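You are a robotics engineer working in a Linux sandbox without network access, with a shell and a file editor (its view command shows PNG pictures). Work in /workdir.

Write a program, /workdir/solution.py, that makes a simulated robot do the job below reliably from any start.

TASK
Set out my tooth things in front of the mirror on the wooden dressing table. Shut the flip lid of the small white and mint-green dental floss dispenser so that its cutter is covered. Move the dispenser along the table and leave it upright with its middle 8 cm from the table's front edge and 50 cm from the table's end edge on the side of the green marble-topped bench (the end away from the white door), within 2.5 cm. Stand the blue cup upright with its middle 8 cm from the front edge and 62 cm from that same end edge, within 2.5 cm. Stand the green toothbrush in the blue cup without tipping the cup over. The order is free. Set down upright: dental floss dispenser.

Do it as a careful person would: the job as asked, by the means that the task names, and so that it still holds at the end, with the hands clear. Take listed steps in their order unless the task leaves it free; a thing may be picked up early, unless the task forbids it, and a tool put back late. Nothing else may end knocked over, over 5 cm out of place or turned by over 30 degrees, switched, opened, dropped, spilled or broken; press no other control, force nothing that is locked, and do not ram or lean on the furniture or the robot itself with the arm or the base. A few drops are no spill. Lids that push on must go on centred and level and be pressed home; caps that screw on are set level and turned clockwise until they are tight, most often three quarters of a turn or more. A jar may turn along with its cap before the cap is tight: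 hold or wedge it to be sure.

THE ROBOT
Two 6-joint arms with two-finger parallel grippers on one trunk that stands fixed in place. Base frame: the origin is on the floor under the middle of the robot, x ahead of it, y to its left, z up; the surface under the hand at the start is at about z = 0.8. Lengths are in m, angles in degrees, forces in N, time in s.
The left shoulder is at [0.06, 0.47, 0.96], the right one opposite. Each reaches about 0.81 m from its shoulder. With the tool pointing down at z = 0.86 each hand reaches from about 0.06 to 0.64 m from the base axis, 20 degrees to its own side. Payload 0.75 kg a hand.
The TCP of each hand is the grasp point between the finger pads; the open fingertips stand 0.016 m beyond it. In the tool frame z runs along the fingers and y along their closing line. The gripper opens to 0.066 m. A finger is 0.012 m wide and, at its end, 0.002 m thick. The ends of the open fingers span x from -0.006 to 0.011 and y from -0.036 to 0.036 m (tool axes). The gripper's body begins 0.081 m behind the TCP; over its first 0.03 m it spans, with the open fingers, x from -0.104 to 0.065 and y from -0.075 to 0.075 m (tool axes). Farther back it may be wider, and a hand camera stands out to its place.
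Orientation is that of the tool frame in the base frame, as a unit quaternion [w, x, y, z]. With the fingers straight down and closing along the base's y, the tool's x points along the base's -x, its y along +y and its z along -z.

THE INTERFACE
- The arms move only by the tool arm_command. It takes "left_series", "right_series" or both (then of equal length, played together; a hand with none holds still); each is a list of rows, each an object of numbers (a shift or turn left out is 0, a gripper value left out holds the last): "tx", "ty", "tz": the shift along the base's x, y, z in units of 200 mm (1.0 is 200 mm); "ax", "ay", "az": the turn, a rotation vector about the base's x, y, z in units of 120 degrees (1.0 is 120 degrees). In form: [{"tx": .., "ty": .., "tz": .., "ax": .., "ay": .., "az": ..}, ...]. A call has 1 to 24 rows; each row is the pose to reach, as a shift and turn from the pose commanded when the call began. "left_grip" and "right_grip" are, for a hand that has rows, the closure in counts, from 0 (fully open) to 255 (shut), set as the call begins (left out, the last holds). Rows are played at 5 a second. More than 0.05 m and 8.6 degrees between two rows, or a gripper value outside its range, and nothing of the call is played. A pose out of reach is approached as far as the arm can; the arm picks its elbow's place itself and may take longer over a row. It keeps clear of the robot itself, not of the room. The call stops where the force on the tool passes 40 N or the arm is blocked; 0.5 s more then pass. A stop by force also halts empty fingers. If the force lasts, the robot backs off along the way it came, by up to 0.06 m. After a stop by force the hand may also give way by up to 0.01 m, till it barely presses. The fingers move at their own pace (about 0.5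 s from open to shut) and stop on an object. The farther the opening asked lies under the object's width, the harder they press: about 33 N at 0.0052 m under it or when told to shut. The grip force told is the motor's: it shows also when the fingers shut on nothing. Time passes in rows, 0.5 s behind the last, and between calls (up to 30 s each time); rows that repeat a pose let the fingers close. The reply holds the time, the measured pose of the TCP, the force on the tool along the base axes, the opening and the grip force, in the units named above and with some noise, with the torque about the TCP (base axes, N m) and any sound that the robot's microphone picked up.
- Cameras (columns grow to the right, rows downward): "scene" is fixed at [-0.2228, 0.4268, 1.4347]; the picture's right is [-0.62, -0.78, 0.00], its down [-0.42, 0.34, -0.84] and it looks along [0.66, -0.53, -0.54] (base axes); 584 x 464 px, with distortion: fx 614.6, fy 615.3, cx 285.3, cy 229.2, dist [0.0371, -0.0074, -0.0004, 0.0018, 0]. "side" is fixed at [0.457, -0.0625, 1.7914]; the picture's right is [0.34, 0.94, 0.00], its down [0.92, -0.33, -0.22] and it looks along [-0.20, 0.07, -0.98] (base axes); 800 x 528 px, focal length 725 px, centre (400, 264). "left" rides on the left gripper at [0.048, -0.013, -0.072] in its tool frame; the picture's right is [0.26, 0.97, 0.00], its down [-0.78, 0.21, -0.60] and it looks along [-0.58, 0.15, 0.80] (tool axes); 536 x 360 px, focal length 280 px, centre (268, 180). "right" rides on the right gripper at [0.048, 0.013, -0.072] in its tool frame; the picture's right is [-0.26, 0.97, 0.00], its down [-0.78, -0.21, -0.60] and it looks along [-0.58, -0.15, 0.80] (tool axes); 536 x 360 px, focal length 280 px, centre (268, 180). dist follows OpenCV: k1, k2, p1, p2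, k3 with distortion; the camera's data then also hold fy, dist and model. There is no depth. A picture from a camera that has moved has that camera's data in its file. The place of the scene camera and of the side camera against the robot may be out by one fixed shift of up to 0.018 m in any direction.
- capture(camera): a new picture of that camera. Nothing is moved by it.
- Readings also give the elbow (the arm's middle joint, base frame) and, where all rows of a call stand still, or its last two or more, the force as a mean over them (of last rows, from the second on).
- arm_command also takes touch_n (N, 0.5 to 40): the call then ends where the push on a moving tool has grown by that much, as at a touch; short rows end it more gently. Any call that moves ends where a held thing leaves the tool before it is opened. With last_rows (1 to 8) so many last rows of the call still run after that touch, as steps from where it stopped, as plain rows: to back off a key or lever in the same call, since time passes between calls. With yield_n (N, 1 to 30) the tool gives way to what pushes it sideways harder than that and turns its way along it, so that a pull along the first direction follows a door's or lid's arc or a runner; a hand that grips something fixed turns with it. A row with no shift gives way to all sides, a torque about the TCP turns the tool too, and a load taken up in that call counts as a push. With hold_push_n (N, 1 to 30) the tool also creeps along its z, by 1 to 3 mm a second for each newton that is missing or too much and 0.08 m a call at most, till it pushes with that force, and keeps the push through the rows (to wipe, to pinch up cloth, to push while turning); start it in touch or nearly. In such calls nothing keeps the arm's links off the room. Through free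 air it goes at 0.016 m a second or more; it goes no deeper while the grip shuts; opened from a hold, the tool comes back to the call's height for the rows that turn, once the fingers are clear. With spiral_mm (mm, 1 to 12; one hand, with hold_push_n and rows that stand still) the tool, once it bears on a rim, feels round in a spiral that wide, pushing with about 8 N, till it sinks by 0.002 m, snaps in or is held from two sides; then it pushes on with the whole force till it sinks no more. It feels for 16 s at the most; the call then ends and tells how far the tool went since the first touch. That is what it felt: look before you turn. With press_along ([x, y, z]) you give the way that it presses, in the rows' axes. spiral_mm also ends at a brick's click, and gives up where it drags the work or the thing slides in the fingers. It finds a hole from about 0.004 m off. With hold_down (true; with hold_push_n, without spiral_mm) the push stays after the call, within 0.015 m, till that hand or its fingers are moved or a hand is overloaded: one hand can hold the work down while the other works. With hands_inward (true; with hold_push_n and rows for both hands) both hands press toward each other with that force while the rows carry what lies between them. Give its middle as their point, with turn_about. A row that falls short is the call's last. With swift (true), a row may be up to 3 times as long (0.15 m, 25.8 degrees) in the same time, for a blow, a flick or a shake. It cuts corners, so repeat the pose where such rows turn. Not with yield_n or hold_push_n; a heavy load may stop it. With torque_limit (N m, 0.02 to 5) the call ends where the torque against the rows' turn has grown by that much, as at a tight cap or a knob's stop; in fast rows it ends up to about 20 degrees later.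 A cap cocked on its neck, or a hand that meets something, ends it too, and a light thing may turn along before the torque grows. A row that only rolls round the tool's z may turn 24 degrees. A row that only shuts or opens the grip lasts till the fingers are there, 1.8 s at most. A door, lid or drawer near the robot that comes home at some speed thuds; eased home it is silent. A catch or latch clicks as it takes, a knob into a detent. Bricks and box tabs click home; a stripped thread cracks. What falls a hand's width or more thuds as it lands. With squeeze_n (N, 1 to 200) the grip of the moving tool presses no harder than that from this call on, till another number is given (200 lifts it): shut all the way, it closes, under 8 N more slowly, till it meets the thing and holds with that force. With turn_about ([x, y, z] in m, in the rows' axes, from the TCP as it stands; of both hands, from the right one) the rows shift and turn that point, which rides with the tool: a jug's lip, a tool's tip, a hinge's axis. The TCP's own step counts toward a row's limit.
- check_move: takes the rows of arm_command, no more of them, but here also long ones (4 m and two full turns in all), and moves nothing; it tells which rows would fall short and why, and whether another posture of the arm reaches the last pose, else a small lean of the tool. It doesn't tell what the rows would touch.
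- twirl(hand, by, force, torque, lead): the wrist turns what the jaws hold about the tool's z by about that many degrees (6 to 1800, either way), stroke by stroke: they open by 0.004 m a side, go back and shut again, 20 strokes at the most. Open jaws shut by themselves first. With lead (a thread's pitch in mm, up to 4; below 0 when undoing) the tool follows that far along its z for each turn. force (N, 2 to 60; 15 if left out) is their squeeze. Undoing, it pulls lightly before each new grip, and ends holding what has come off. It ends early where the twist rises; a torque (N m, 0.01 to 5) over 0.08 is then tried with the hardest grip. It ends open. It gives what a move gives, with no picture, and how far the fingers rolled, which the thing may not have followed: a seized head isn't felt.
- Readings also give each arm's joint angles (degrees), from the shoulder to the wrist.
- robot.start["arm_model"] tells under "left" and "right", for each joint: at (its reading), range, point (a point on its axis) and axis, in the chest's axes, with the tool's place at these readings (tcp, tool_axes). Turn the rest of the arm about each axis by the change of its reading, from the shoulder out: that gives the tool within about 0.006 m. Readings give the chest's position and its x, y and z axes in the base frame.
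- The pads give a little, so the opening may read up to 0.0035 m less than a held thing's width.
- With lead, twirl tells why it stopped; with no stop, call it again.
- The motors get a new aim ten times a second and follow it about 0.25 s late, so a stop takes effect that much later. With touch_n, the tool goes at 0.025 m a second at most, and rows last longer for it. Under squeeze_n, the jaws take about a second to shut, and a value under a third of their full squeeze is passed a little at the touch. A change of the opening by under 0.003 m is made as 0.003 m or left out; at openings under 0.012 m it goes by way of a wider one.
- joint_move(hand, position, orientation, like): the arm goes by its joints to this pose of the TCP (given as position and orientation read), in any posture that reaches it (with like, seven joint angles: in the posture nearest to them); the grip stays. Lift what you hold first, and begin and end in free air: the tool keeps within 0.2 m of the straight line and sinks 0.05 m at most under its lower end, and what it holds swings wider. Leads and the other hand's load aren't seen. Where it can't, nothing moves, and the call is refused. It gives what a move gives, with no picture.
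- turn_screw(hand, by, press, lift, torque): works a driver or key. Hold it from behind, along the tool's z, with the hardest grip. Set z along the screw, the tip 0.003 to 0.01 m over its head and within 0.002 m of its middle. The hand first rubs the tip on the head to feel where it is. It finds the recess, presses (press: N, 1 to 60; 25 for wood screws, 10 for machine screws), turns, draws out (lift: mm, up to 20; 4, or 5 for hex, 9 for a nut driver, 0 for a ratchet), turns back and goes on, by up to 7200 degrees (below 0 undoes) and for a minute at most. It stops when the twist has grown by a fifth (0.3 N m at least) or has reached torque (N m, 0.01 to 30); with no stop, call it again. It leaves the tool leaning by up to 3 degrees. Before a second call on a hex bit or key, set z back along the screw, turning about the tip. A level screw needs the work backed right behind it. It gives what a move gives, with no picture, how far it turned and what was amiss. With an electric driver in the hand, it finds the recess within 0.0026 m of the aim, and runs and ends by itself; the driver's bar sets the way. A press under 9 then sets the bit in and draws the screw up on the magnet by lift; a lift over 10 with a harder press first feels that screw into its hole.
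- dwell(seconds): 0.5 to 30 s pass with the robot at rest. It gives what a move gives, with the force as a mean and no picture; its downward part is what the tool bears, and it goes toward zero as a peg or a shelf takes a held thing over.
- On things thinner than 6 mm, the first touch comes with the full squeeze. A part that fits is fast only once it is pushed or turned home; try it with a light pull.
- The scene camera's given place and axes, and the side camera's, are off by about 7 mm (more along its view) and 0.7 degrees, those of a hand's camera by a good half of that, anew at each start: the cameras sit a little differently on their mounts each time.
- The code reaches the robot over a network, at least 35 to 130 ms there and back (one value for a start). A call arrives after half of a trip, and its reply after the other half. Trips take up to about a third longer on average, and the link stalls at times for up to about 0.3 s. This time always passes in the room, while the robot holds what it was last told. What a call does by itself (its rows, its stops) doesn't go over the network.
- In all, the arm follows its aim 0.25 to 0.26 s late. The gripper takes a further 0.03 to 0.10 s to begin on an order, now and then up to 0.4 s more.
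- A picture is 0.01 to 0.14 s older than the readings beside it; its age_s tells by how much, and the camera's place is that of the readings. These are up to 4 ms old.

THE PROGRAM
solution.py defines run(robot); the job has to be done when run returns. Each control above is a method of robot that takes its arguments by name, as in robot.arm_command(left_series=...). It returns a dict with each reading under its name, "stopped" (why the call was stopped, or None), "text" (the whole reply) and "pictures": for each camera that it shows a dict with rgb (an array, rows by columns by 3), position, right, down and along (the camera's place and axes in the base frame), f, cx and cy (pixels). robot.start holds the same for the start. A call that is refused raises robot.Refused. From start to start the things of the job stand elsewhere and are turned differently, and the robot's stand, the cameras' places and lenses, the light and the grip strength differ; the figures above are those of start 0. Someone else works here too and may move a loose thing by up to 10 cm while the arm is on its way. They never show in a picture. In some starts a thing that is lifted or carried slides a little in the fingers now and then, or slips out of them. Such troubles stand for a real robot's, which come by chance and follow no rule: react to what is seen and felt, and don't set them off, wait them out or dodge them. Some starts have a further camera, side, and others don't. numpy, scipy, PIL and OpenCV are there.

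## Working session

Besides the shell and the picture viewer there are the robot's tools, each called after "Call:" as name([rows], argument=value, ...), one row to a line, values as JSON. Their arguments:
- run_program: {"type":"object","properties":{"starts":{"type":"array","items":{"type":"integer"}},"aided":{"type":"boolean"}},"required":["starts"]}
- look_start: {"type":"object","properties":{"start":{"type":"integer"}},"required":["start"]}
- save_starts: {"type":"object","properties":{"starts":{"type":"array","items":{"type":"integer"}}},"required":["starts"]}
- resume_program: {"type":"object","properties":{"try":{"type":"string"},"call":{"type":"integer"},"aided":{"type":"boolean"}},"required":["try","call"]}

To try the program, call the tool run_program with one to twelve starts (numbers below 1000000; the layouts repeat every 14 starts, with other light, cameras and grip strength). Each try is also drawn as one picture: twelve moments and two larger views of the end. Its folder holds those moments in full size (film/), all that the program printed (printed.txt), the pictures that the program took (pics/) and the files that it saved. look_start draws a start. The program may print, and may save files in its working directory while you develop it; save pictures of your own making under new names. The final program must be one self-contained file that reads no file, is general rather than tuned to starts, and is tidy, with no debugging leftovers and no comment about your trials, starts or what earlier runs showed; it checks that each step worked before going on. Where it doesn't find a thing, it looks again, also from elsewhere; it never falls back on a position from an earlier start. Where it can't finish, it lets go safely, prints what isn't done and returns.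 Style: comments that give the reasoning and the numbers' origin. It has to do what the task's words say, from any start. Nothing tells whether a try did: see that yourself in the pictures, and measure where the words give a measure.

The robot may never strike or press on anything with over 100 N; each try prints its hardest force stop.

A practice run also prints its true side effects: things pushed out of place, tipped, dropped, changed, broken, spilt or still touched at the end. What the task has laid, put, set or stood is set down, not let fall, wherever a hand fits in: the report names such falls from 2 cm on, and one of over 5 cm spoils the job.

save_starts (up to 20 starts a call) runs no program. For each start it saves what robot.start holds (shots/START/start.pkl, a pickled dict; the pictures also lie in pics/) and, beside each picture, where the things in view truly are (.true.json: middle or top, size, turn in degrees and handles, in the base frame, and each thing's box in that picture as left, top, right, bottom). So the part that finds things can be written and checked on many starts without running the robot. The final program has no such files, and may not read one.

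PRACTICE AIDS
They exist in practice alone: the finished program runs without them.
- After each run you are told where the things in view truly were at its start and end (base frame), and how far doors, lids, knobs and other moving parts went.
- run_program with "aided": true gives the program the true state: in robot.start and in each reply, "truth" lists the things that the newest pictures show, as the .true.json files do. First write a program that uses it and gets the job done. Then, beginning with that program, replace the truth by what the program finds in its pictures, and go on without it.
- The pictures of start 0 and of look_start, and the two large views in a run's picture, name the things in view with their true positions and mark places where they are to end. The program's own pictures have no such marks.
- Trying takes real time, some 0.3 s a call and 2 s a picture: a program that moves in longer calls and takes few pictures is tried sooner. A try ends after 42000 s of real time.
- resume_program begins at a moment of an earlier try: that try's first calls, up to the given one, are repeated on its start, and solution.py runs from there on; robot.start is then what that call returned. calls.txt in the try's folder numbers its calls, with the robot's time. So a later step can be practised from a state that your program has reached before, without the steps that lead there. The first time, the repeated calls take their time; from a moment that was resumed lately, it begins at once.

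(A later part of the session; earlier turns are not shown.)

```bash
cd /workdir; cat src/h_job*
```

```text
# ---------------------------------------------------------------- the job

class Job:
    # From the task: so far from the front edge, and from the end edge by the bench (the robot's left).
    GOALS = {'dispenser': (0.08, 0.50), 'cup': (0.08, 0.62)}
    CLOSE_ENOUGH = 0.01         # of the 2.5 cm allowed; the rest is left for errors in measuring
    SQUEEZE = {'dispenser': 25, 'cup': 20, 'brush': 25}     # N: firm, and less for the cup's thin wall
    # What the jaws read when they have the thing: its width, less the pads' give.
    WIDTH = {'dispenser': (0.035, 0.043), 'cup': (0.001, 0.009), 'brush': (0.004, 0.014)}

    # The survey's viewpoints. For the left arm, mirrored for the right: y, heading inwards, tilt, roll, distance.
    # They swing every joint widely, so that each one's offset shows. Then: (x, y), heading, tilt, roll, distance.
    ROUND_THE_MIDDLE = [(0, 55, 5, 0, 0.3), (0.03, 20, 30, 40, 0.28), (-0.02, 100, 25, -80, 0.28),
                        (-0.08, 55, 35, 100, 0.3), (0.06, 70, 20, -150, 0.3), (0.18, 30, 0, 0, 0.3)]
    BENCH_CORNER = [((0.38, 0.4), 0, 0, 0, 0.34), ((0.36, 0.6), 40, 0, 0, 0.34), ((0.38, 0.6), 0, 15, -60, 0.34)]

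    def __init__(self, robot):
        self.link = Link(robot)
        self.arms = Arm(self.link, 'left'), Arm(self.link, 'right')
        self.world = World(self.link, self.arms)
        self.planner, self.goals = None, {}     # these come from the survey
        self.back = np.inf          # how far ahead the hands may go
        self.holding = {}           # by arm: the thing, and the tool's pose in its frame
        self.tries = Counter()

    # ------------------------------------------------------------ getting about

    def route(self, arm, start, pose, load=np.zeros((0, 3))):
        """The poses up and across, with the hand and its load above all that stands about, and those down to a pose."""
        tops = [points[:, 2].max() for name in self.world.known for points in self.world.shapes(name)]
        height = max(tops + [TABLE + CUP_HEIGHT]) + 0.03
        first, last = arm.inverse(start), arm.inverse(pose)
        count = int(max(abs(last - first).max() / rad(8), norm(pose[:3, 3] - start[:3, 3]) / 0.04)) + 2
        across = arm.forward(np.linspace(first, last, count))
        across[:, :3, 3] = np.linspace(start[:3, 3], pose[:3, 3], count)
        extent = moved(across, np.vstack(hand_shapes(arm.gap) + [load]))
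        across[:, 2, 3] += np.maximum(height - extent[..., 2].min(1), 0)
        across[:, 0, 3] -= np.maximum(extent[..., 0].max(1) - self.back, 0)
        up, down = (straight(a, b, int(norm(between(a, b)[0]) / 0.04) + 1) for a, b in ((start, across[0]), (across[-1], pose)))
        return np.concatenate([up, across[1:]]), np.concatenate([across[-1:], down])

    def travel(self, arm, pose, load=np.zeros((0, 3))):
        for poses in self.route(arm, arm.pose, pose, load):
            arm.play(arm.inverse(poses, arm.LOW[2]))

    def park(self, arm):
        pose = shift(0.25, 0.42 * arm.side, 1.1) @ leaning(0, 0)
        if norm(between(arm.pose, pose)[0]) > 0.04:
            self.travel(arm, pose)

    def other(self, arm):
        return self.arms[arm is self.arms[0]]

    # ------------------------------------------------------------ looking

    def viewpoint(self, arm, target, heading, tilt, roll, distance):
        """The tool pose that has a point in the free middle of the hand camera's picture; angles in degrees."""
        in_tool = self.world.mounts[arm][1][:3, 3] + np.multiply.outer(distance, CLEAR_SIGHT)
        return shift(*target) @ leaning(rad(heading), rad(tilt), rad(roll)) @ shift(*-in_tool.T)

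    def viewpoints(self, arm, shapes, distances):
        """Viewpoints all round some shapes, rated by their ease and by how much they show."""
        points = np.vstack(shapes)
        middle = (points.min(0) + points.max(0)) / 2
        poses = self.viewpoint(arm, middle, *grid(range(0, 360, 30), [5, 20, 35, 50], range(0, 360, 45), distances))
        ease = np.minimum(self.planner.hand_ease(arm, poses, OPEN, self.planner.obstacles()), Planner.GOOD)
        return poses, 2 * ease + self.world.in_sight(arm, poses, shapes)

    def survey(self):
        """Look over the table in varied postures, which also tells the joints' offsets."""
        world = self.world
        views = [world.look(arm) for arm in self.arms]
        elsewhere = 0.02 * (self.tries['survey'] % 3)
        self.tries['survey'] += 1
        for arm in self.arms:
            side = arm.side
            self.park(self.other(arm))
            stops = [((0.38, y * side - 0.03), -heading * side, tilt, roll * side, distance)
                     for y, heading, tilt, roll, distance in self.ROUND_THE_MIDDLE] + (self.BENCH_CORNER if side > 0 else [])
            for (x, y), *angles_and_distance in stops:
                self.travel(arm, self.viewpoint(arm, (x - elsewhere, y + elsewhere, TABLE), *angles_and_distance))
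                views.append(world.look(arm))
        for view in views:
            view.pose = world.camera(view, world.x, shake=False)
            view.hide([points for name in world.known - {'brush'} for points in world.shapes(name)], 3)
        front = find_edge(views, 0, -1, np.arange(0.15, 0.5, 0.002), np.arange(-0.4, 0.5, 0.01))
        end = find_edge(views, 1, 1, np.arange(0.35, 0.9, 0.002), front + np.arange(0.02, 0.4, 0.005))
        self.goals = {name: np.array([front + depth, end - along]) for name, (depth, along) in self.GOALS.items()}
        clutter = find_clutter(views, front, end)
        for shapes in (shapes for view in views for shapes in view.shows.values()):     # the job's own things are no clutter
            clutter = clutter[cKDTree(skin(shapes, 0.01)[:, :2]).query(clutter[:, :2])[0] > 0.025]
        self.planner = Planner(world, front, clutter)
        self.back = front + Planner.DEEP

    def look_at(self, shapes, heading, distance):
        """Look down at some shapes, as nearly along the heading as either arm easily can."""
        wish, options = leaning(rad(heading), rad(35))[:3, 2], []
        for arm in self.arms:
            poses, score = self.viewpoints(arm, shapes, [distance])
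            score += (poses[:, :3, :3] @ CLEAR_SIGHT @ wish
                      - 0.03 * abs(arm.inverse(poses) - arm.q).max(1) - 0.2 * norm(arm.pose[:3, 3] - shapes[0][0]))
            options.append((score.max(), arm, poses[score.argmax()]))
        _, arm, pose = max(options, key=lambda option: option[0])
        self.park(self.other(arm))
        self.travel(arm, pose)
        arm.jaws(OPEN)
        return self.world.look(arm)

    def post_watcher(self, watcher, tools, shapes):
        """Set the free hand where it sees some shapes past the working one, which is to pass through
        these poses and stop at the last. Seen along the jaws' closing line, a slip shows best."""
        poses, score = self.viewpoints(watcher, shapes, [0.3, 0.37, 0.44, 0.51])
        hand, middle = np.vstack(hand_shapes(OPEN)), np.vstack(shapes).mean(0)
        apart = (watcher.side * moved(poses, hand)[..., 1]).min(1) - (watcher.side * moved(tools, hand)[..., 1]).max()
        sight = (poses @ self.world.mounts[watcher][1])[:, :3, 3] - middle
        lines = middle + sight[:, None] * np.linspace(0, 1, 40)[:, None]
        free = hand_field(0.0)[field_cells(moved(inv(tools[-1]), lines))].min(1)
        distance = norm(sight, axis=1)
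        score += (3 * np.minimum(apart / 0.07, 1) + np.minimum(free / 0.03, 1)
                  + abs(sight @ tools[-1][:3, 1]) / distance - 2 * distance)
        self.travel(watcher, poses[score.argmax()])
        watcher.jaws(OPEN)

    def find(self, name):
        """Look for a thing from several sides: where it was last, then all along the table."""
        world, views = self.world, []
        last = world.place(name)[:2]
        middles = [last] * bool(last.any()) + [(self.planner.front + x, y) for x in (0.12, 0.04) for y in (0, -0.18, 0.18)]
        for x, y in middles:
            region = box(x + np.linspace(-0.1, 0.1, 5), y + np.linspace(-0.16, 0.16, 7), [TABLE + 0.02])
            for heading in (0, 80, -80):
                views.append(self.look_at([region], heading, 0.34))
                if name in views[-1].shows or name == 'brush' and world.find_standing(views):
                    return
        raise GiveUp(f'the {name} is nowhere to be seen')

    def confirm(self, planned):
        """Things may have been moved since the plan was made."""
        for name, pose in planned.items():
            by, about = between(pose, self.world.pose(name))
            if name not in self.world.known or norm(by) > 0.012 or norm(about) > rad(12):
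                raise Trouble(f'the {name} is not where it was')

    # ------------------------------------------------------------ holding

    def approach(self, arm, name, grasp, gap):
        """Stand off from a thing and make sure of it. Returns the poses of all things as planned with."""
        planned = {thing: self.world.pose(thing) for thing in self.world.known}
        self.travel(arm, planned[name] @ grasp @ STAND_OFF)
        arm.jaws(gap)
        self.world.look(arm)
        self.confirm(planned)
        return planned

    def grip(self, arm, name, grasp, planned, squeeze):
        """Close in on a thing and take it. Returns the tool's pose in the thing's frame."""
        arm.line(self.world.pose(name) @ grasp @ shift(z=-0.03), tries=1)
        self.world.look(arm)
        self.confirm(planned)
        arm.line(self.world.pose(name) @ grasp)
        if name == 'brush':     # its round handle is only safe in fingertips that reach right down to the table
            arm.line(shift(z=-0.004) @ self.world.pose(name) @ grasp, tries=1)
        self.holding[arm] = name, grasp
        arm.jaws(0, squeeze)
        grasp = inv(self.world.pose(name)) @ arm.pose
        self.holding[arm] = name, grasp
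        self.feel(arm)
        return grasp

    def has_hold(self, arm):
        least, most = self.WIDTH[self.holding[arm][0]]
        return least < arm.gap < most

    def feel(self, arm):
        if not self.has_hold(arm):
            raise Trouble(f'the {self.holding[arm][0]} is not in the fingers')

    def load(self, arm):
        """The shapes of what a hand holds, in its tool frame."""
        name, grasp = self.holding[arm]
        return clouds(name, inv(grasp), self.world.place(name)[3])

    def let_go(self, arm):
        name, _ = self.holding.pop(arm)
        arm.jaws(max(OPENING[name], arm.gap))
        arm.line(arm.pose @ STAND_OFF, tries=1)

    def put_back(self, arm):
        """Set what a hand holds down where it was taken, or nearest to there if that is no longer free."""
        name, grasp = self.holding[arm]
        planner, origin = self.planner, self.world.pose(name)
        spots, obstacles = np.concatenate([origin[None], planner.spots(name, np.arange(0, 360, 30))]), planner.obstacles(name)
        ease = np.minimum(planner.reach_ease(arm, spots @ grasp, OPENING[name], obstacles), planner.thing_ease(name, spots, obstacles))
        spot = spots[np.argmax(np.minimum(ease, 0.2) - 0.1 * norm(spots - origin, axis=(1, 2)))]
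        self.travel(arm, shift(z=0.012) @ spot @ grasp, np.vstack(self.load(arm)))
        arm.line(spot @ grasp, tries=3)
        self.world.expect(name, spot)

    def get_clear(self):
        """After trouble: put back what a hand still holds, and draw both hands away."""
        for arm in sorted(self.arms, key=lambda arm: arm in self.holding):
            if arm not in self.holding:
                arm.line(shift(z=0.02) @ arm.pose @ shift(z=-0.02), tries=1)
                continue
            name, grasp = self.holding[arm]
            self.link.call('dwell', seconds=0.5)        # jaws that have lost the thing get time to shut
            if self.has_hold(arm) and norm(between(arm.pose, self.world.pose(name) @ grasp)[0]) > 0.008:
                self.park(self.other(arm))
                self.put_back(arm)
            self.world.known.discard(name)
            self.let_go(arm)

    def carry(self, name, arm, grasp, target, way):
        """Move a thing along a low way, so that it would hardly fall if it slipped, and set it down."""
        if way is None:
            return self.stand_in_cup(arm, grasp, target)
        self.park(self.other(arm))
        planned = self.approach(arm, name, grasp, OPENING[name])
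        grasp = self.grip(arm, name, grasp, planned, self.SQUEEZE[name])
        self.world.take(arm)  #DEV
        arm.play(arm.inverse(way @ grasp))
        arm.line(shift(z=0.008) @ target @ grasp, within=0.002, tries=2)
        self.feel(arm)
        self.world.take(arm)  #DEV
        arm.line(shift(z=-0.002) @ target @ grasp, tries=3)       # a little deep, so that the table takes it over
        self.world.expect(name, arm.pose @ inv(grasp))
        self.let_go(arm)
        if name not in self.world.look(arm).shows:
            self.world.known.discard(name)

    def bring(self, name, options, into_cup=False):
        """Make one move towards the thing's targets, or else move what is in its way."""
        world, planner = self.world, self.planner
        move = planner.move(name, options, into_cup=into_cup)
        if move:
            return self.carry(name, *move)
        others = tuple(other for other in ('brush', 'dispenser', 'cup') if other != name)
        for ignoring in (others[:1], others[1:], others):
            wish = planner.move(name, options, ignoring, into_cup)
            for blocker in ignoring * bool(wish):
                _, _, target, way = wish
                needed = cKDTree([pose[:2, 3] for pose in (world.pose(name), target, *([] if way is None else way))])
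                spots = planner.spots(blocker, np.arange(0, 360, 30))
                room = needed.query(moved(spots, np.vstack(clouds(blocker, np.eye(4), 0)))[..., :2])[0].min(1)
                now = needed.query(np.vstack(world.shapes(blocker))[:, :2])[0].min()
                better = room > now + 0.03      # 14 cm leave room for a hand in most postures
                move = planner.move(blocker, lambda _: (spots[better], 1 - ramp(room[better], now, max(0.14, now + 0.06))))
                if move:
                    return self.carry(blocker, *move)
        planner.enough /= 2         # look again, and make do with less room
        world.known.remove(name)
        raise Trouble(f'there is no safe way to move the {name}')

    # ------------------------------------------------------------ the steps

    def at_goal(self, name):
        return upright(name, *self.goals[name], rad(np.arange(0, 360, 15)))

    def make_room(self):
        """Move the brush if it lies on a goal or could not be taken once the others stand there."""
        planner = self.planner
        later = np.vstack([planner.clutter] + [skin(clouds(name, pose, 0), 0.007)
                                               for name in self.goals for pose in self.at_goal(name)[:12:3]])

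        def ease(poses):
            return np.minimum(planner.grasp_ease('brush', poses, later).max((1, 2)), planner.thing_ease('brush', poses, later))

        if self.world.in_cup is not None or ease(self.world.pose('brush')[None])[0] > 0.5:
            return False
        spots = planner.spots('brush', np.arange(0, 360, 30))
        eases = ease(spots)
        spots = spots[eases >= min(0.95, eases.max())]
        self.bring('brush', lambda _: (spots, np.zeros(len(spots))))
        return True

    def set_out(self, name):
        if not self.make_room():
            self.bring(name, lambda _: (self.at_goal(name), np.zeros(len(self.at_goal(name)))))

    def shut_lid(self):
        world, planner = self.world, self.planner

        def stations(obstacles):
            """Where both hands can get at the dispenser; at its goal, that saves a move."""
            goal = self.at_goal('dispenser')
            poses = np.concatenate([goal, planner.spots('dispenser', [-40, -20, 0, 20, 40, 140, 160, 180, 200, 220])])
            ease = planner.lid_ease(poses, obstacles).max(1)
            drawback = np.maximum(Planner.GOOD - ease, 0) + 0.25 * (np.arange(len(poses)) >= len(goal))
            return poses[ease > 0.55], drawback[ease > 0.55]

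        ease = planner.lid_ease(world.pose('dispenser')[None], planner.obstacles('dispenser'))[0]
        if ease.max() < 0.35 or self.fallen('dispenser'):
            return self.bring('dispenser', stations)
        holder = self.arms[ease.argmax()]
        pusher = self.other(holder)
        self.park(pusher)
        self.approach(holder, 'dispenser', HOLD, OPENING['dispenser'])
        planned = self.approach(pusher, 'dispenser', PUSH[0], 0.05)
        pusher.jaws(0)
        held = inv(self.grip(holder, 'dispenser', HOLD, planned, 200))
        self.link.heard = ''
        for push in PUSH:
            pusher.line(holder.pose @ held @ push, tries=3)
            note(self, pusher, holder.pose @ held)  #DEV
        self.tries['press'] += 1        # a catch takes up to 25 N; the robot stops by itself at 40 N
        self.press(pusher, holder.pose @ held, 26 if self.tries['press'] == 1 else 34)
        note(self, pusher, holder.pose @ held)  #DEV
        pusher.line(holder.pose @ held @ shift(z=0.01) @ PUSH[-1], tries=2, within=0.004)
        pusher.line(pusher.pose @ shift(z=-0.08), tries=1)
        self.feel(holder)
        holder.line(shift(z=-0.001) @ world.pose('dispenser') @ inv(held), tries=2)
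        world.expect('dispenser', holder.pose @ held, bend=0)
        self.let_go(holder)
        if 'dispenser' not in world.look(holder).shows:
            world.known.discard('dispenser')

    def press(self, arm, dispenser, force):
        """Press the lid down until its catch clicks or the force is reached.

        The soft joints turn each 6 mm asked for into some 4 N. The fingertips edge
        forwards meanwhile: a backward drag would halve their lever about the hinge."""
        wound = np.zeros(6)
        for step in range(1, 13):
            goal = dispenser @ shift(y=-0.0007 * step) @ PUSH[-1]
            sunk = goal[2, 3] - arm.pose[2, 3]
            if 'click' in self.link.heard or arm.read('ft_force')[2] > force or sunk > 0.01:
                break
            q = arm.inverse(shift(z=-sunk - 0.006) @ goal)
            arm.play([q])
            wound += q - arm.q
            note(self, arm, dispenser)  #DEV
        arm.slack = arm.slack + wound
        arm.relax()

    def stand_brush(self):
        # It goes in leaning as it will rest, but 8 mm short of the rim, so that it hardly falls against it.
        targets = self.world.pose('cup') @ shift(z=0.002) @ leaning_in_cup(rad(np.arange(0, 360, 15)), -0.012, 0.0, 0.019)
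        self.bring('brush', lambda _: (targets, np.zeros(len(targets))), into_cup=True)

    def stand_in_cup(self, arm, grasp, target):
        """The hand that holds the brush cannot see the cup, so the other one checks both before it goes in."""
        world, watcher = self.world, self.other(arm)
        taken = world.pose('brush') @ grasp
        tools = self.route(arm, arm.pose, taken @ STAND_OFF) + self.route(arm, taken, HOVER @ target @ grasp)
        self.post_watcher(watcher, np.concatenate(tools), world.shapes('cup') + [moved(HOVER @ target, HANDLE)])
        planned = self.approach(arm, 'brush', grasp, OPENING['brush'])
        grasp = self.grip(arm, 'brush', grasp, planned, self.SQUEEZE['brush'])
        in_cup = inv(planned['cup']) @ target
        world.known.remove('brush')
        del planned['brush']
        world.take(arm)  #DEV
        self.travel(arm, shift(z=0.015) @ HOVER @ target @ grasp, np.vstack(self.load(arm)))
        self.feel(arm)
        view = world.look(watcher, [moved(arm.pose, points) for points in self.load(arm)])
        grasp = world.true_grasp(view, arm.pose, grasp)
        self.holding[arm] = 'brush', grasp
        self.confirm(planned)
        for height in (HOVER, shift(z=0.02)):
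            arm.line(height @ world.pose('cup') @ in_cup @ grasp, within=0.002, tries=2)
        arm.line(world.pose('cup') @ in_cup @ grasp, tries=2)
        self.feel(arm)
        world.take(arm)  #DEV
        world.in_cup = in_cup
        self.let_go(arm)
        world.known.add('brush')
        arm.line(arm.pose @ shift(z=-0.05), tries=1)

    # ------------------------------------------------------------ deciding

    def fallen(self, name):
        return abs(self.world.place(name)[4]) > rad(10)

    def lid_shut(self):
        """The lid rests on its catch about 13 degrees ajar, which a picture only just tells
        from shut. So the click counts, and the picture alone only after three presses."""
        angle = self.world.place('dispenser')[3]
        return angle < rad(20) if 'click' in self.link.heard else angle < rad(3) and self.tries['press'] >= 3

    def undone(self):
        """What is still to do, in the order in which it is done: the tall things last."""
        world, steps = self.world, {}
        if not self.lid_shut():
            steps["shut the dispenser's lid"] = self.shut_lid
        for name in self.GOALS:
            off = norm(world.place(name)[:2] - self.goals.get(name, np.inf))
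            if name not in world.known or self.fallen(name) or off > self.CLOSE_ENOUGH:
                steps[f'stand the {name} in its place'] = partial(self.set_out, name)
        if world.in_cup is None:
            steps['stand the brush in the cup'] = self.stand_brush
        return steps

    def inspect(self):
        """Look at the finished work from two sides or more, with the hands off it; first from where the brush leans across the view."""
        world, views, shown = self.world, [], set()
        shapes = [np.vstack(world.shapes(name)) for name in ('cup', 'dispenser')] + [moved(world.pose('brush'), NECK)]
        lean = world.pose('brush')[:3, 0]
        for heading in sorted((-100, -50, 0, 50, 100), key=lambda heading: abs(turn('z', rad(heading))[:3, 0] @ lean)):
            views.append(self.look_at(shapes, heading, 0.33))
            shown.update(views[-1].shows)
            if shown >= set(self.goals) and world.find_standing(views):
                return
        world.known &= shown

    def work(self):
        """Do the first thing that is not done, again and again, until a last look finds nothing left."""
        troubled = False
        for _ in range(40):         # a job without trouble takes 4 to 8 rounds
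            try:
                if troubled:
                    self.get_clear()
                troubled = False
                if self.planner is None:
                    self.survey()
                for name in ('cup', 'dispenser', 'brush'):
                    if name not in self.world.known:
                        self.find(name)
                steps = self.undone()
                what = next((what for what in steps if self.tries[what] < 9), None)
                if what:
                    self.tries[what] += 1
                    steps[what]()
                    continue
                self.inspect()
                if len(self.world.known) == 3 and set(self.undone()) <= set(steps):
                    return
            except Trouble as trouble:
                print(f'Looking again: {trouble}.')
                say('TROUBLE', trouble)  #DEV
                troubled = True
                if self.planner:
                    self.planner.setbacks += 1
        raise GiveUp('things kept going wrong')

    def finish(self):
        """Leave the hands empty and out of the way, and say what is left."""
        for attempt in range(3):
            try:
                if attempt or self.holding:
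                    self.get_clear()
                for arm in self.arms:
                    self.park(arm)
                break
            except Trouble as trouble:
                print(f'While drawing back: {trouble}.')
        print('\n'.join(f'Not done: {what}.' for what in self.undone()) or 'The tooth things are set out.')


def run(robot):
    job = Job(robot)
    try:
        job.work()
    except Exception as reason:     # whatever it is, nothing may stay in the hands
        print(f'Giving up: {reason}.')
        say('GIVEUP', traceback.format_exc()[-700:])  #DEV
    job.finish()
```

```bash
cd /workdir; cat tools/show.sh tools/replay.py tools/v.py tools/tb.py tools/reg.py; cat dev/hook.py
```

```text
#!/bin/bash
# compact event log of runs
for r in "$@"; do echo "#### $r"; grep -v -e ' look ' -e '  tip' -e '^    ' -e surveyed -e '== ' /workdir/runs/$r/dev.txt | cut -c1-${W:-130}; done
# replay single looks of a run:  replay.py RUN call [call ...]
import sys,glob,pickle
exec(''.join(open(f).read() for f in sorted(glob.glob('/workdir/src/[a-h]_*.py'))))
sys.path.insert(0,'/workdir/tools');from mont import mont
np.set_printoptions(precision=2,suppress=True,linewidth=220)
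_cache={}
class Fake:
    def __init__(s,start): s.start=start
    def capture(s,camera): return s.reply
def load(run):
    if run not in _cache:
        LOG=pickle.load(open(f'/workdir/runs/{run}/log.pkl','rb'));ST=pickle.load(open(f'/workdir/runs/{run}/states.pkl','rb'))
        _cache[run]=LOG,ST,Job(Fake(LOG[0][2]))
    return _cache[run]
def at(run,i):
    LOG,ST,job=load(run)
    job.link.reading=dict(LOG[0][2])
    for k in range(1,i): job.link.reading.update(LOG[k][2])
    W=job.world;s=ST[i];W.x=s['x'].copy();W.covariance=s['covariance'].copy();W.known=set(s['known']);W.in_cup=s['in_cup']
    for a in job.arms: a.offsets=W.x[W.SLOT[a.name]]
    job.link.robot.reply=LOG[i][2]
    arm=job.arms[LOG[i][1]['camera']=='right']
    return job,W,arm
def truth(run,i):
    LOG=load(run)[0];T={}
    for k in range(i+1): T.update({t['name']:t for t in LOG[k][2].get('truth',[]) or []})
    return T
def draw(view,shapes,col=(0,0,255),im=None):
    im=np.ascontiguousarray(view.rgb[:,:,::-1]) if im is None else im
    for s in shapes:
        if ((s-view.pose[:3,3])@view.pose[:3,2]).min()>0.004:
            h=cv2.convexHull(np.round(view.project(s)*8).astype(np.int32));cv2.polylines(im,[h],True,col,1,cv2.LINE_AA,3)
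    return im
def maps(v):
    c=v.colour;s=0.35+0.65*v.seen[...,None]
    return [np.uint8(np.dstack([c['any']*s[...,0],c['any']*s[...,0],np.maximum(c['any']*s[...,0],0.3*(1-v.seen))])*255),np.uint8(np.dstack([c['blue'],np.maximum(c['green'],c['mint']*.6),c['white']])*255*s)]
if __name__=='__main__':
    ims=[]
    for a in sys.argv[1:]:
        if 'start' in a: run=a;continue
        job,W,arm=at(run,int(a))
        v=W.take(arm);im=draw(v,[s for n in W.known for s in W.shapes(n)]);ims+=[im]+maps(v)
        job,W,arm=at(run,int(a))
        _s=World.sight
        def sight(self,view,name):
            r=_s(self,view,name);print(a,name,r,np.array(self.info)[:3].tolist() and np.array(self.info)[:3]);return r
        World.sight=sight;v=W.look(arm);World.sight=_s;print(v.shows,W.known)
    mont(ims,'/workdir/view/a.png',3)
# montage of looks: picture with model + green map with hidden parts dimmed
import sys;sys.argv,args=sys.argv[:1],sys.argv[1:]
exec(open('/workdir/tools/replay.py').read().split("if __name__")[0])
ims=[]
for a in args:
    if 'start' in a: run=a;continue
    job,W,arm=at(run,int(a));v=W.look(arm);ims+=[draw(v,[s for n in W.known for s in W.shapes(n)]),maps(v)[1]]
mont(ims,'/workdir/view/a.png',4)
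# truth of one thing per call, with the hand that moves:  tb.py RUN name from to
import sys;sys.argv,args=sys.argv[:1],sys.argv[1:]
exec(open('/workdir/tools/replay.py').read().split("if __name__")[0])
np.set_printoptions(precision=0,floatmode='fixed')
N={'cup':'rinse cup','dispenser':'dental floss box','brush':'toothbrush'}
run,n,i0,i1=args[0],args[1],int(args[2]),int(args[3]);LOG,ST,job=load(run);job.link.reading=dict(LOG[0][2]);x=ST[max(ST)]['x']
for a in job.arms: a.offsets=x[World.SLOT[a.name]]
arm=job.arms[0]
for i,(c,kw,o) in enumerate(LOG[:i1+1]):
    job.link.reading.update(o);T={t['name']:t for t in o.get('truth') or []}
    for a in job.arms:
        if a.name+'_series' in kw: arm=a
    if i>=i0:
        t=T.get(N[n]);print(i,c[:3],arm.name[0],'t%.0f'%job.link.reading['t'],'tip',(arm.pose@TIP)[:3,3]*1000,'gap %.1f'%(arm.gap*1000),*( [np.array(t['centre'])*1000,t['yaw'],t.get('tilt'),'in tool',(inv(arm.pose)@np.r_[t['centre'],1])[:3]*1000] if t else []))
# regression over all looks of runs: reg.py RUN...
import sys;sys.argv,runs=sys.argv[:1],sys.argv[1:]
from multiprocessing import Pool
exec(open('/workdir/tools/replay.py').read().split("if __name__")[0])
cv2.setNumThreads(1)
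N={'cup':'rinse cup','dispenser':'dental floss box','brush':'toothbrush'}
def one(run):
    LOG,ST,_=load(run);out=[];stat=[]
    for i in sorted(ST)[:int(__import__('os').environ.get('N',999))]:
        if ST[i]['holding']: continue
        job,W,arm=at(run,i);T=truth(run,i);before={n:W.place(n) for n in W.known};infos={}
        _s=World.sight
        def sight(self,view,name):
            r=_s(self,view,name);infos[name]=(np.array(self.info),getattr(self,'chi',0));return r
        World.sight=sight;v=W.look(arm);World.sight=_s
        for n in N:
            t=T.get(N[n]);
            if t is None or n not in infos: continue
            err=lambda p:(norm(p[:2]-t['centre'][:2])*1000,abs(np.degrees(wrapped(p[2]-rad(t['yaw']))))*(n!='cup'))
            inf,chi=infos[n];ok_before=n in before and err(before[n])[0]<15
            if n in v.shows:
                e=err(W.place(n))
                if e[0]>20 or e[1]>10 or abs(W.place(n)[4])>.1: out.append(f'{run} {i} {n} WRONG {np.array(e)} {W.place(n)} {inf[:3,:3].tolist() and inf[:3,:3].ravel()}')
                elif ok_before and chi>=25: out.append(f'{run} {i} {n} unmerged chi {chi:.0f} {(W.place(n)-before[n])*[1e3,1e3,57,57,57]} {inf[0,:3]}')
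                stat.append((n,1))
            else:
                if ok_before and n not in W.known: out.append(f'{run} {i} {n} FALSE MISSING')
                elif ok_before and len(inf) and inf[0,0]>.7 and norm(v.pose[:3,3]-W.pose(n)[:3,3])<.3: out.append(f'{run} {i} {n} unseen {inf[0,:3]}')
                elif not ok_before and n in W.known and n in before and len(inf) and inf[0,0]>.5: out.append(f'{run} {i} {n} not noticed moved {inf[0,:3]}')
    return out,len(stat)
with Pool(min(len(runs),__import__('os').cpu_count())) as p:
    for (o,n),r in zip(p.map(one,runs),runs): print(r,n,'sightings',*['\n  '+x for x in o])
import pickle,time,os,sys,traceback
np.set_printoptions(precision=1,suppress=True,linewidth=220,floatmode='fixed',sign=' ')
NAMES={'cup':'rinse cup','dispenser':'dental floss box','brush':'toothbrush','lid':'dental floss box lid'}
LOG=[];TRUTH={};OUT=open('dev.txt','w');STATES={};JOB=[]
def say(*a): print(f'[{len(LOG)-1}]',*a,file=OUT,flush=True)
_call=Link.call
def _logged(self,control,**kw):
    if not LOG: LOG.append(('start',{},self.robot.start));TRUTH.update({t['name']:t for t in self.robot.start.get('truth',[]) or []})
    if control=='capture' and JOB:
        W=JOB[0].world;STATES[len(LOG)]=dict(x=W.x.copy(),covariance=W.covariance.copy(),known=set(W.known),in_cup=W.in_cup,holding={a.name:h for a,h in JOB[0].holding.items()})
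    o=_call(self,control,**kw);LOG.append((control,kw,o));TRUTH.update({t['name']:t for t in o.get('truth',[]) or []})
    if o.get('stopped'): say('STOPPED',o['stopped'])
    if o.get('heard'): say('HEARD',o['heard'])
    return o
Link.call=_logged
def tr(n):
    t=TRUTH.get(NAMES[n],{});return ' '.join(str(t[k]) for k in('centre','yaw','tilt','now') if k in t)
def note(job,arm,pose):
    say('  tip',(inv(pose@HINGE)@arm.pose@TIP)[:3,3]*1000,arm.read('ft_force'),'lid',tr('lid').split(' ')[-1],'| body',tr('dispenser'))
def _wrap(cls,name,before=None,after=None):
    f=getattr(cls,name)
    def g(self,*a,**k):
        t=time.process_time()
        if before: before(self,*a,**k)
        r=f(self,*a,**k)
        if after: after(self,r,time.process_time()-t,*a,**k)
        return r
    setattr(cls,name,g)
def _pl(P): return np.r_[P[:3,3]*1000,np.degrees(np.arctan2(P[1,0],P[0,0]))]
def _tool(P): return 'head %.0f tilt %.0f'%(np.degrees(np.arctan2(P[1,2],P[0,2])),np.degrees(np.arccos(np.clip(-P[2,2],-1,1))))
_U=[1000,1000,57.3,57.3,57.3]
_wrap(World,'look',after=lambda s,r,t,arm,*a,**k: say(' look',arm.name,'%.0fs'%t,'lost:%s'%({'cup','brush','dispenser'}-s.known) if len(s.known)<3 else '',' | '.join(f"{n} {s.place(n)*_U} {tr(n)}" for n in r.shows)) if JOB[0].planner else None)
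_wrap(World,'find_standing',after=lambda s,r,t,*a: say('standing',r,s.info,tr('brush')))
_wrap(World,'true_grasp',after=lambda s,r,t,view,tool,g: say('true_grasp',np.round(s.info,2),'changed' if r is not g else '',list(view.shows),'dist %.2f'%norm(view.pose[:3,3]-tool[:3,3]),'mid off',((tool@inv(g))[:3,3]-TRUTH.get('toothbrush',{}).get('centre',0))*1000))
_wrap(Job,'survey',after=lambda s,r,t: say('surveyed',{k:v*1000 for k,v in s.goals.items()},np.degrees(s.world.x[:12]),'%.0fs'%t,*[f"\n    {n} {s.world.place(n)*_U} {tr(n)}" for n in s.world.known]))
_wrap(Planner,'move',after=lambda s,r,t,name,o,*a,**k: say('plan',name,'%.0fs'%t,*a,*([r[0].name,_tool(s.world.pose(name)@r[1]),'to',_pl(r[2]),'lift',None if r[3] is None else round((r[3][-1,2,3]-r[2][2,3])*1000)] if r else ['NONE'])))
_wrap(Job,'grip',after=lambda s,r,t,arm,name,grasp,*a: say('grip',arm.name,name,'gap',arm.gap,'err',between(r,grasp)[0]*1000))
for _n in ('shut_lid','set_out','stand_brush','find','inspect'): _wrap(Job,_n,before=lambda s,*a,_n=_n: say('==',_n,*a))
_wrap(Job,'__init__',before=lambda s,*a: JOB.append(s))
_wrap(Job,'finish',after=lambda s,r,t: say('END',list(s.undone())))
_wrap(Job,'put_back',before=lambda s,a: say('put_back',a.name))
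_run=run
def run(robot):
    try: _run(robot)
    finally: pickle.dump(LOG,open('log.pkl','wb'));pickle.dump(STATES,open('states.pkl','wb'))
```

```bash
cd /workdir; bash tools/show.sh 020_start89 | cut -c1-220 | head -150
```

```text
#### 020_start89
[55] edge 0.27400000000000013 51.925702929496765
[55] edge 0.6100000000000002 3.890361785888672
[55] TROUBLE the table's edge cannot be made out
[113] edge 0.27200000000000013 59.224283546209335
[113] edge 0.5960000000000002 21.83502423763275
[113] plan dispenser 1s right head 145 tilt 0 to [ 332.0    0.0  818.0    0.0] lift 14
[126] grip right dispenser gap 0.0389 err [ 0.2 -0.2  0.7]
[154] grip right dispenser gap 0.0389 err [-0.5 -0.5  0.6]
[191] plan dispenser 0s NONE
[191] plan dispenser 0s ('brush',) False NONE
[191] plan dispenser 0s ('cup',) False NONE
[191] plan dispenser 0s ('brush', 'cup') False NONE
[191] TROUBLE there is no safe way to move the dispenser
[202] plan dispenser 2s right head 76 tilt 45 to [ 352.0   96.0  818.0 -165.0] lift 28
[213] grip right dispenser gap 0.0389 err [ 0.4  0.3  1.0]
[246] grip left dispenser gap 0.0389 err [ 0.5 -1.2  0.2]
[266] HEARD click
[276] plan cup 0s right head 20 tilt 4 to [352.0 -24.0 800.0   0.0] lift 14
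[293] grip right cup gap 0.0032 err [ 0.3  0.4  1.5]
[304] plan brush 2s left head 4 tilt 0 to [ 340.6  -42.9  895.4 -120.0] lift None
[315] TROUBLE the dispenser is not where it was
[317] plan dispenser 1s left head -77 tilt 0 to [ 352.0   96.0  818.0 -165.0] lift 14
[326] TROUBLE the dispenser is not where it was
[328] plan brush 2s left head 94 tilt 15 to [350.9 -46.0 895.4 -90.0] lift None
[337] TROUBLE the dispenser is not where it was
[339] plan dispenser 1s left head -77 tilt 15 to [ 352.0   96.0  818.0 -165.0] lift 14
[347] TROUBLE the dispenser is not where it was
[349] plan dispenser 1s left head -75 tilt 15 to [ 352.0   96.0  818.0   15.0] lift 14
[360] grip left dispenser gap 0.0389 err [ 1.0 -0.8 -0.2]
[371] plan brush 1s left head 4 tilt 0 to [ 340.4  -43.4  895.4 -120.0] lift None
[379] TROUBLE the dispenser is not where it was
[381] plan brush 1s left head 4 tilt 0 to [ 340.4  -43.3  895.4 -120.0] lift None
[391] STOPPED stopped in row 1 (left hand): the force on the tool passed its limit at 40 N (the readings are from after the stop);
[391] TROUBLE the left arm was stopped: stopped in row 1 (left hand): the force on the tool passed its limit at 40 N (the readings
[393] plan brush 2s left head 4 tilt 0 to [ 340.4  -43.1  895.4 -120.0] lift None
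[407] grip left brush gap 0.0101 err [-3.5  0.4 -7.5]
[411] true_grasp [-2.0  8.0  1.0  1.0  0.7]  [] dist 0.27 mid off [-5.5 -4.0  6.4]
[430] standing False 0.0 [0.342, -0.042, 0.889] -117.0 60
[433] standing False 0.0 [0.342, -0.042, 0.889] -117.0 60
[438] standing True 1.0 [0.342, -0.042, 0.889] -117.0 60
[438] plan dispenser 1s left head -76 tilt 15 to [ 352.0   96.0  818.0 -165.0] lift 14
[446] TROUBLE the dispenser is not where it was
[454] standing False 0.0 [0.342, -0.042, 0.889] -117.0 60
[457] standing False 0.0 [0.342, -0.042, 0.889] -117.0 60
[462] standing True 1.0 [0.342, -0.042, 0.889] -117.0 60
[462] plan dispenser 1s left head -79 tilt 15 to [ 352.0   96.0  818.0   15.0] lift 14
[470] TROUBLE the dispenser is not where it was
[477] plan dispenser 1s left head -75 tilt 15 to [ 352.0   96.0  818.0   15.0] lift 14
[482] TROUBLE the dispenser is not where it was
[492] plan dispenser 1s left head -76 tilt 0 to [ 352.0   96.0  818.0   15.0] lift 14
[497] TROUBLE the dispenser is not where it was
[499] plan dispenser 1s left head -75 tilt 15 to [ 352.0   96.0  818.0 -165.0] lift 14
[503] TROUBLE the dispenser is not where it was
[513] plan dispenser 1s left head -76 tilt 0 to [ 352.0   96.0  818.0 -165.0] lift 14
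[526] grip left dispenser gap 0.0389 err [-0.0  0.9  1.9]
[542] standing False 0.0 [0.342, -0.042, 0.889] -117.0 60
[545] standing False 0.0 [0.342, -0.042, 0.889] -117.0 60
[550] standing True 1.0 [0.342, -0.042, 0.889] -117.0 60
[552] END []
```

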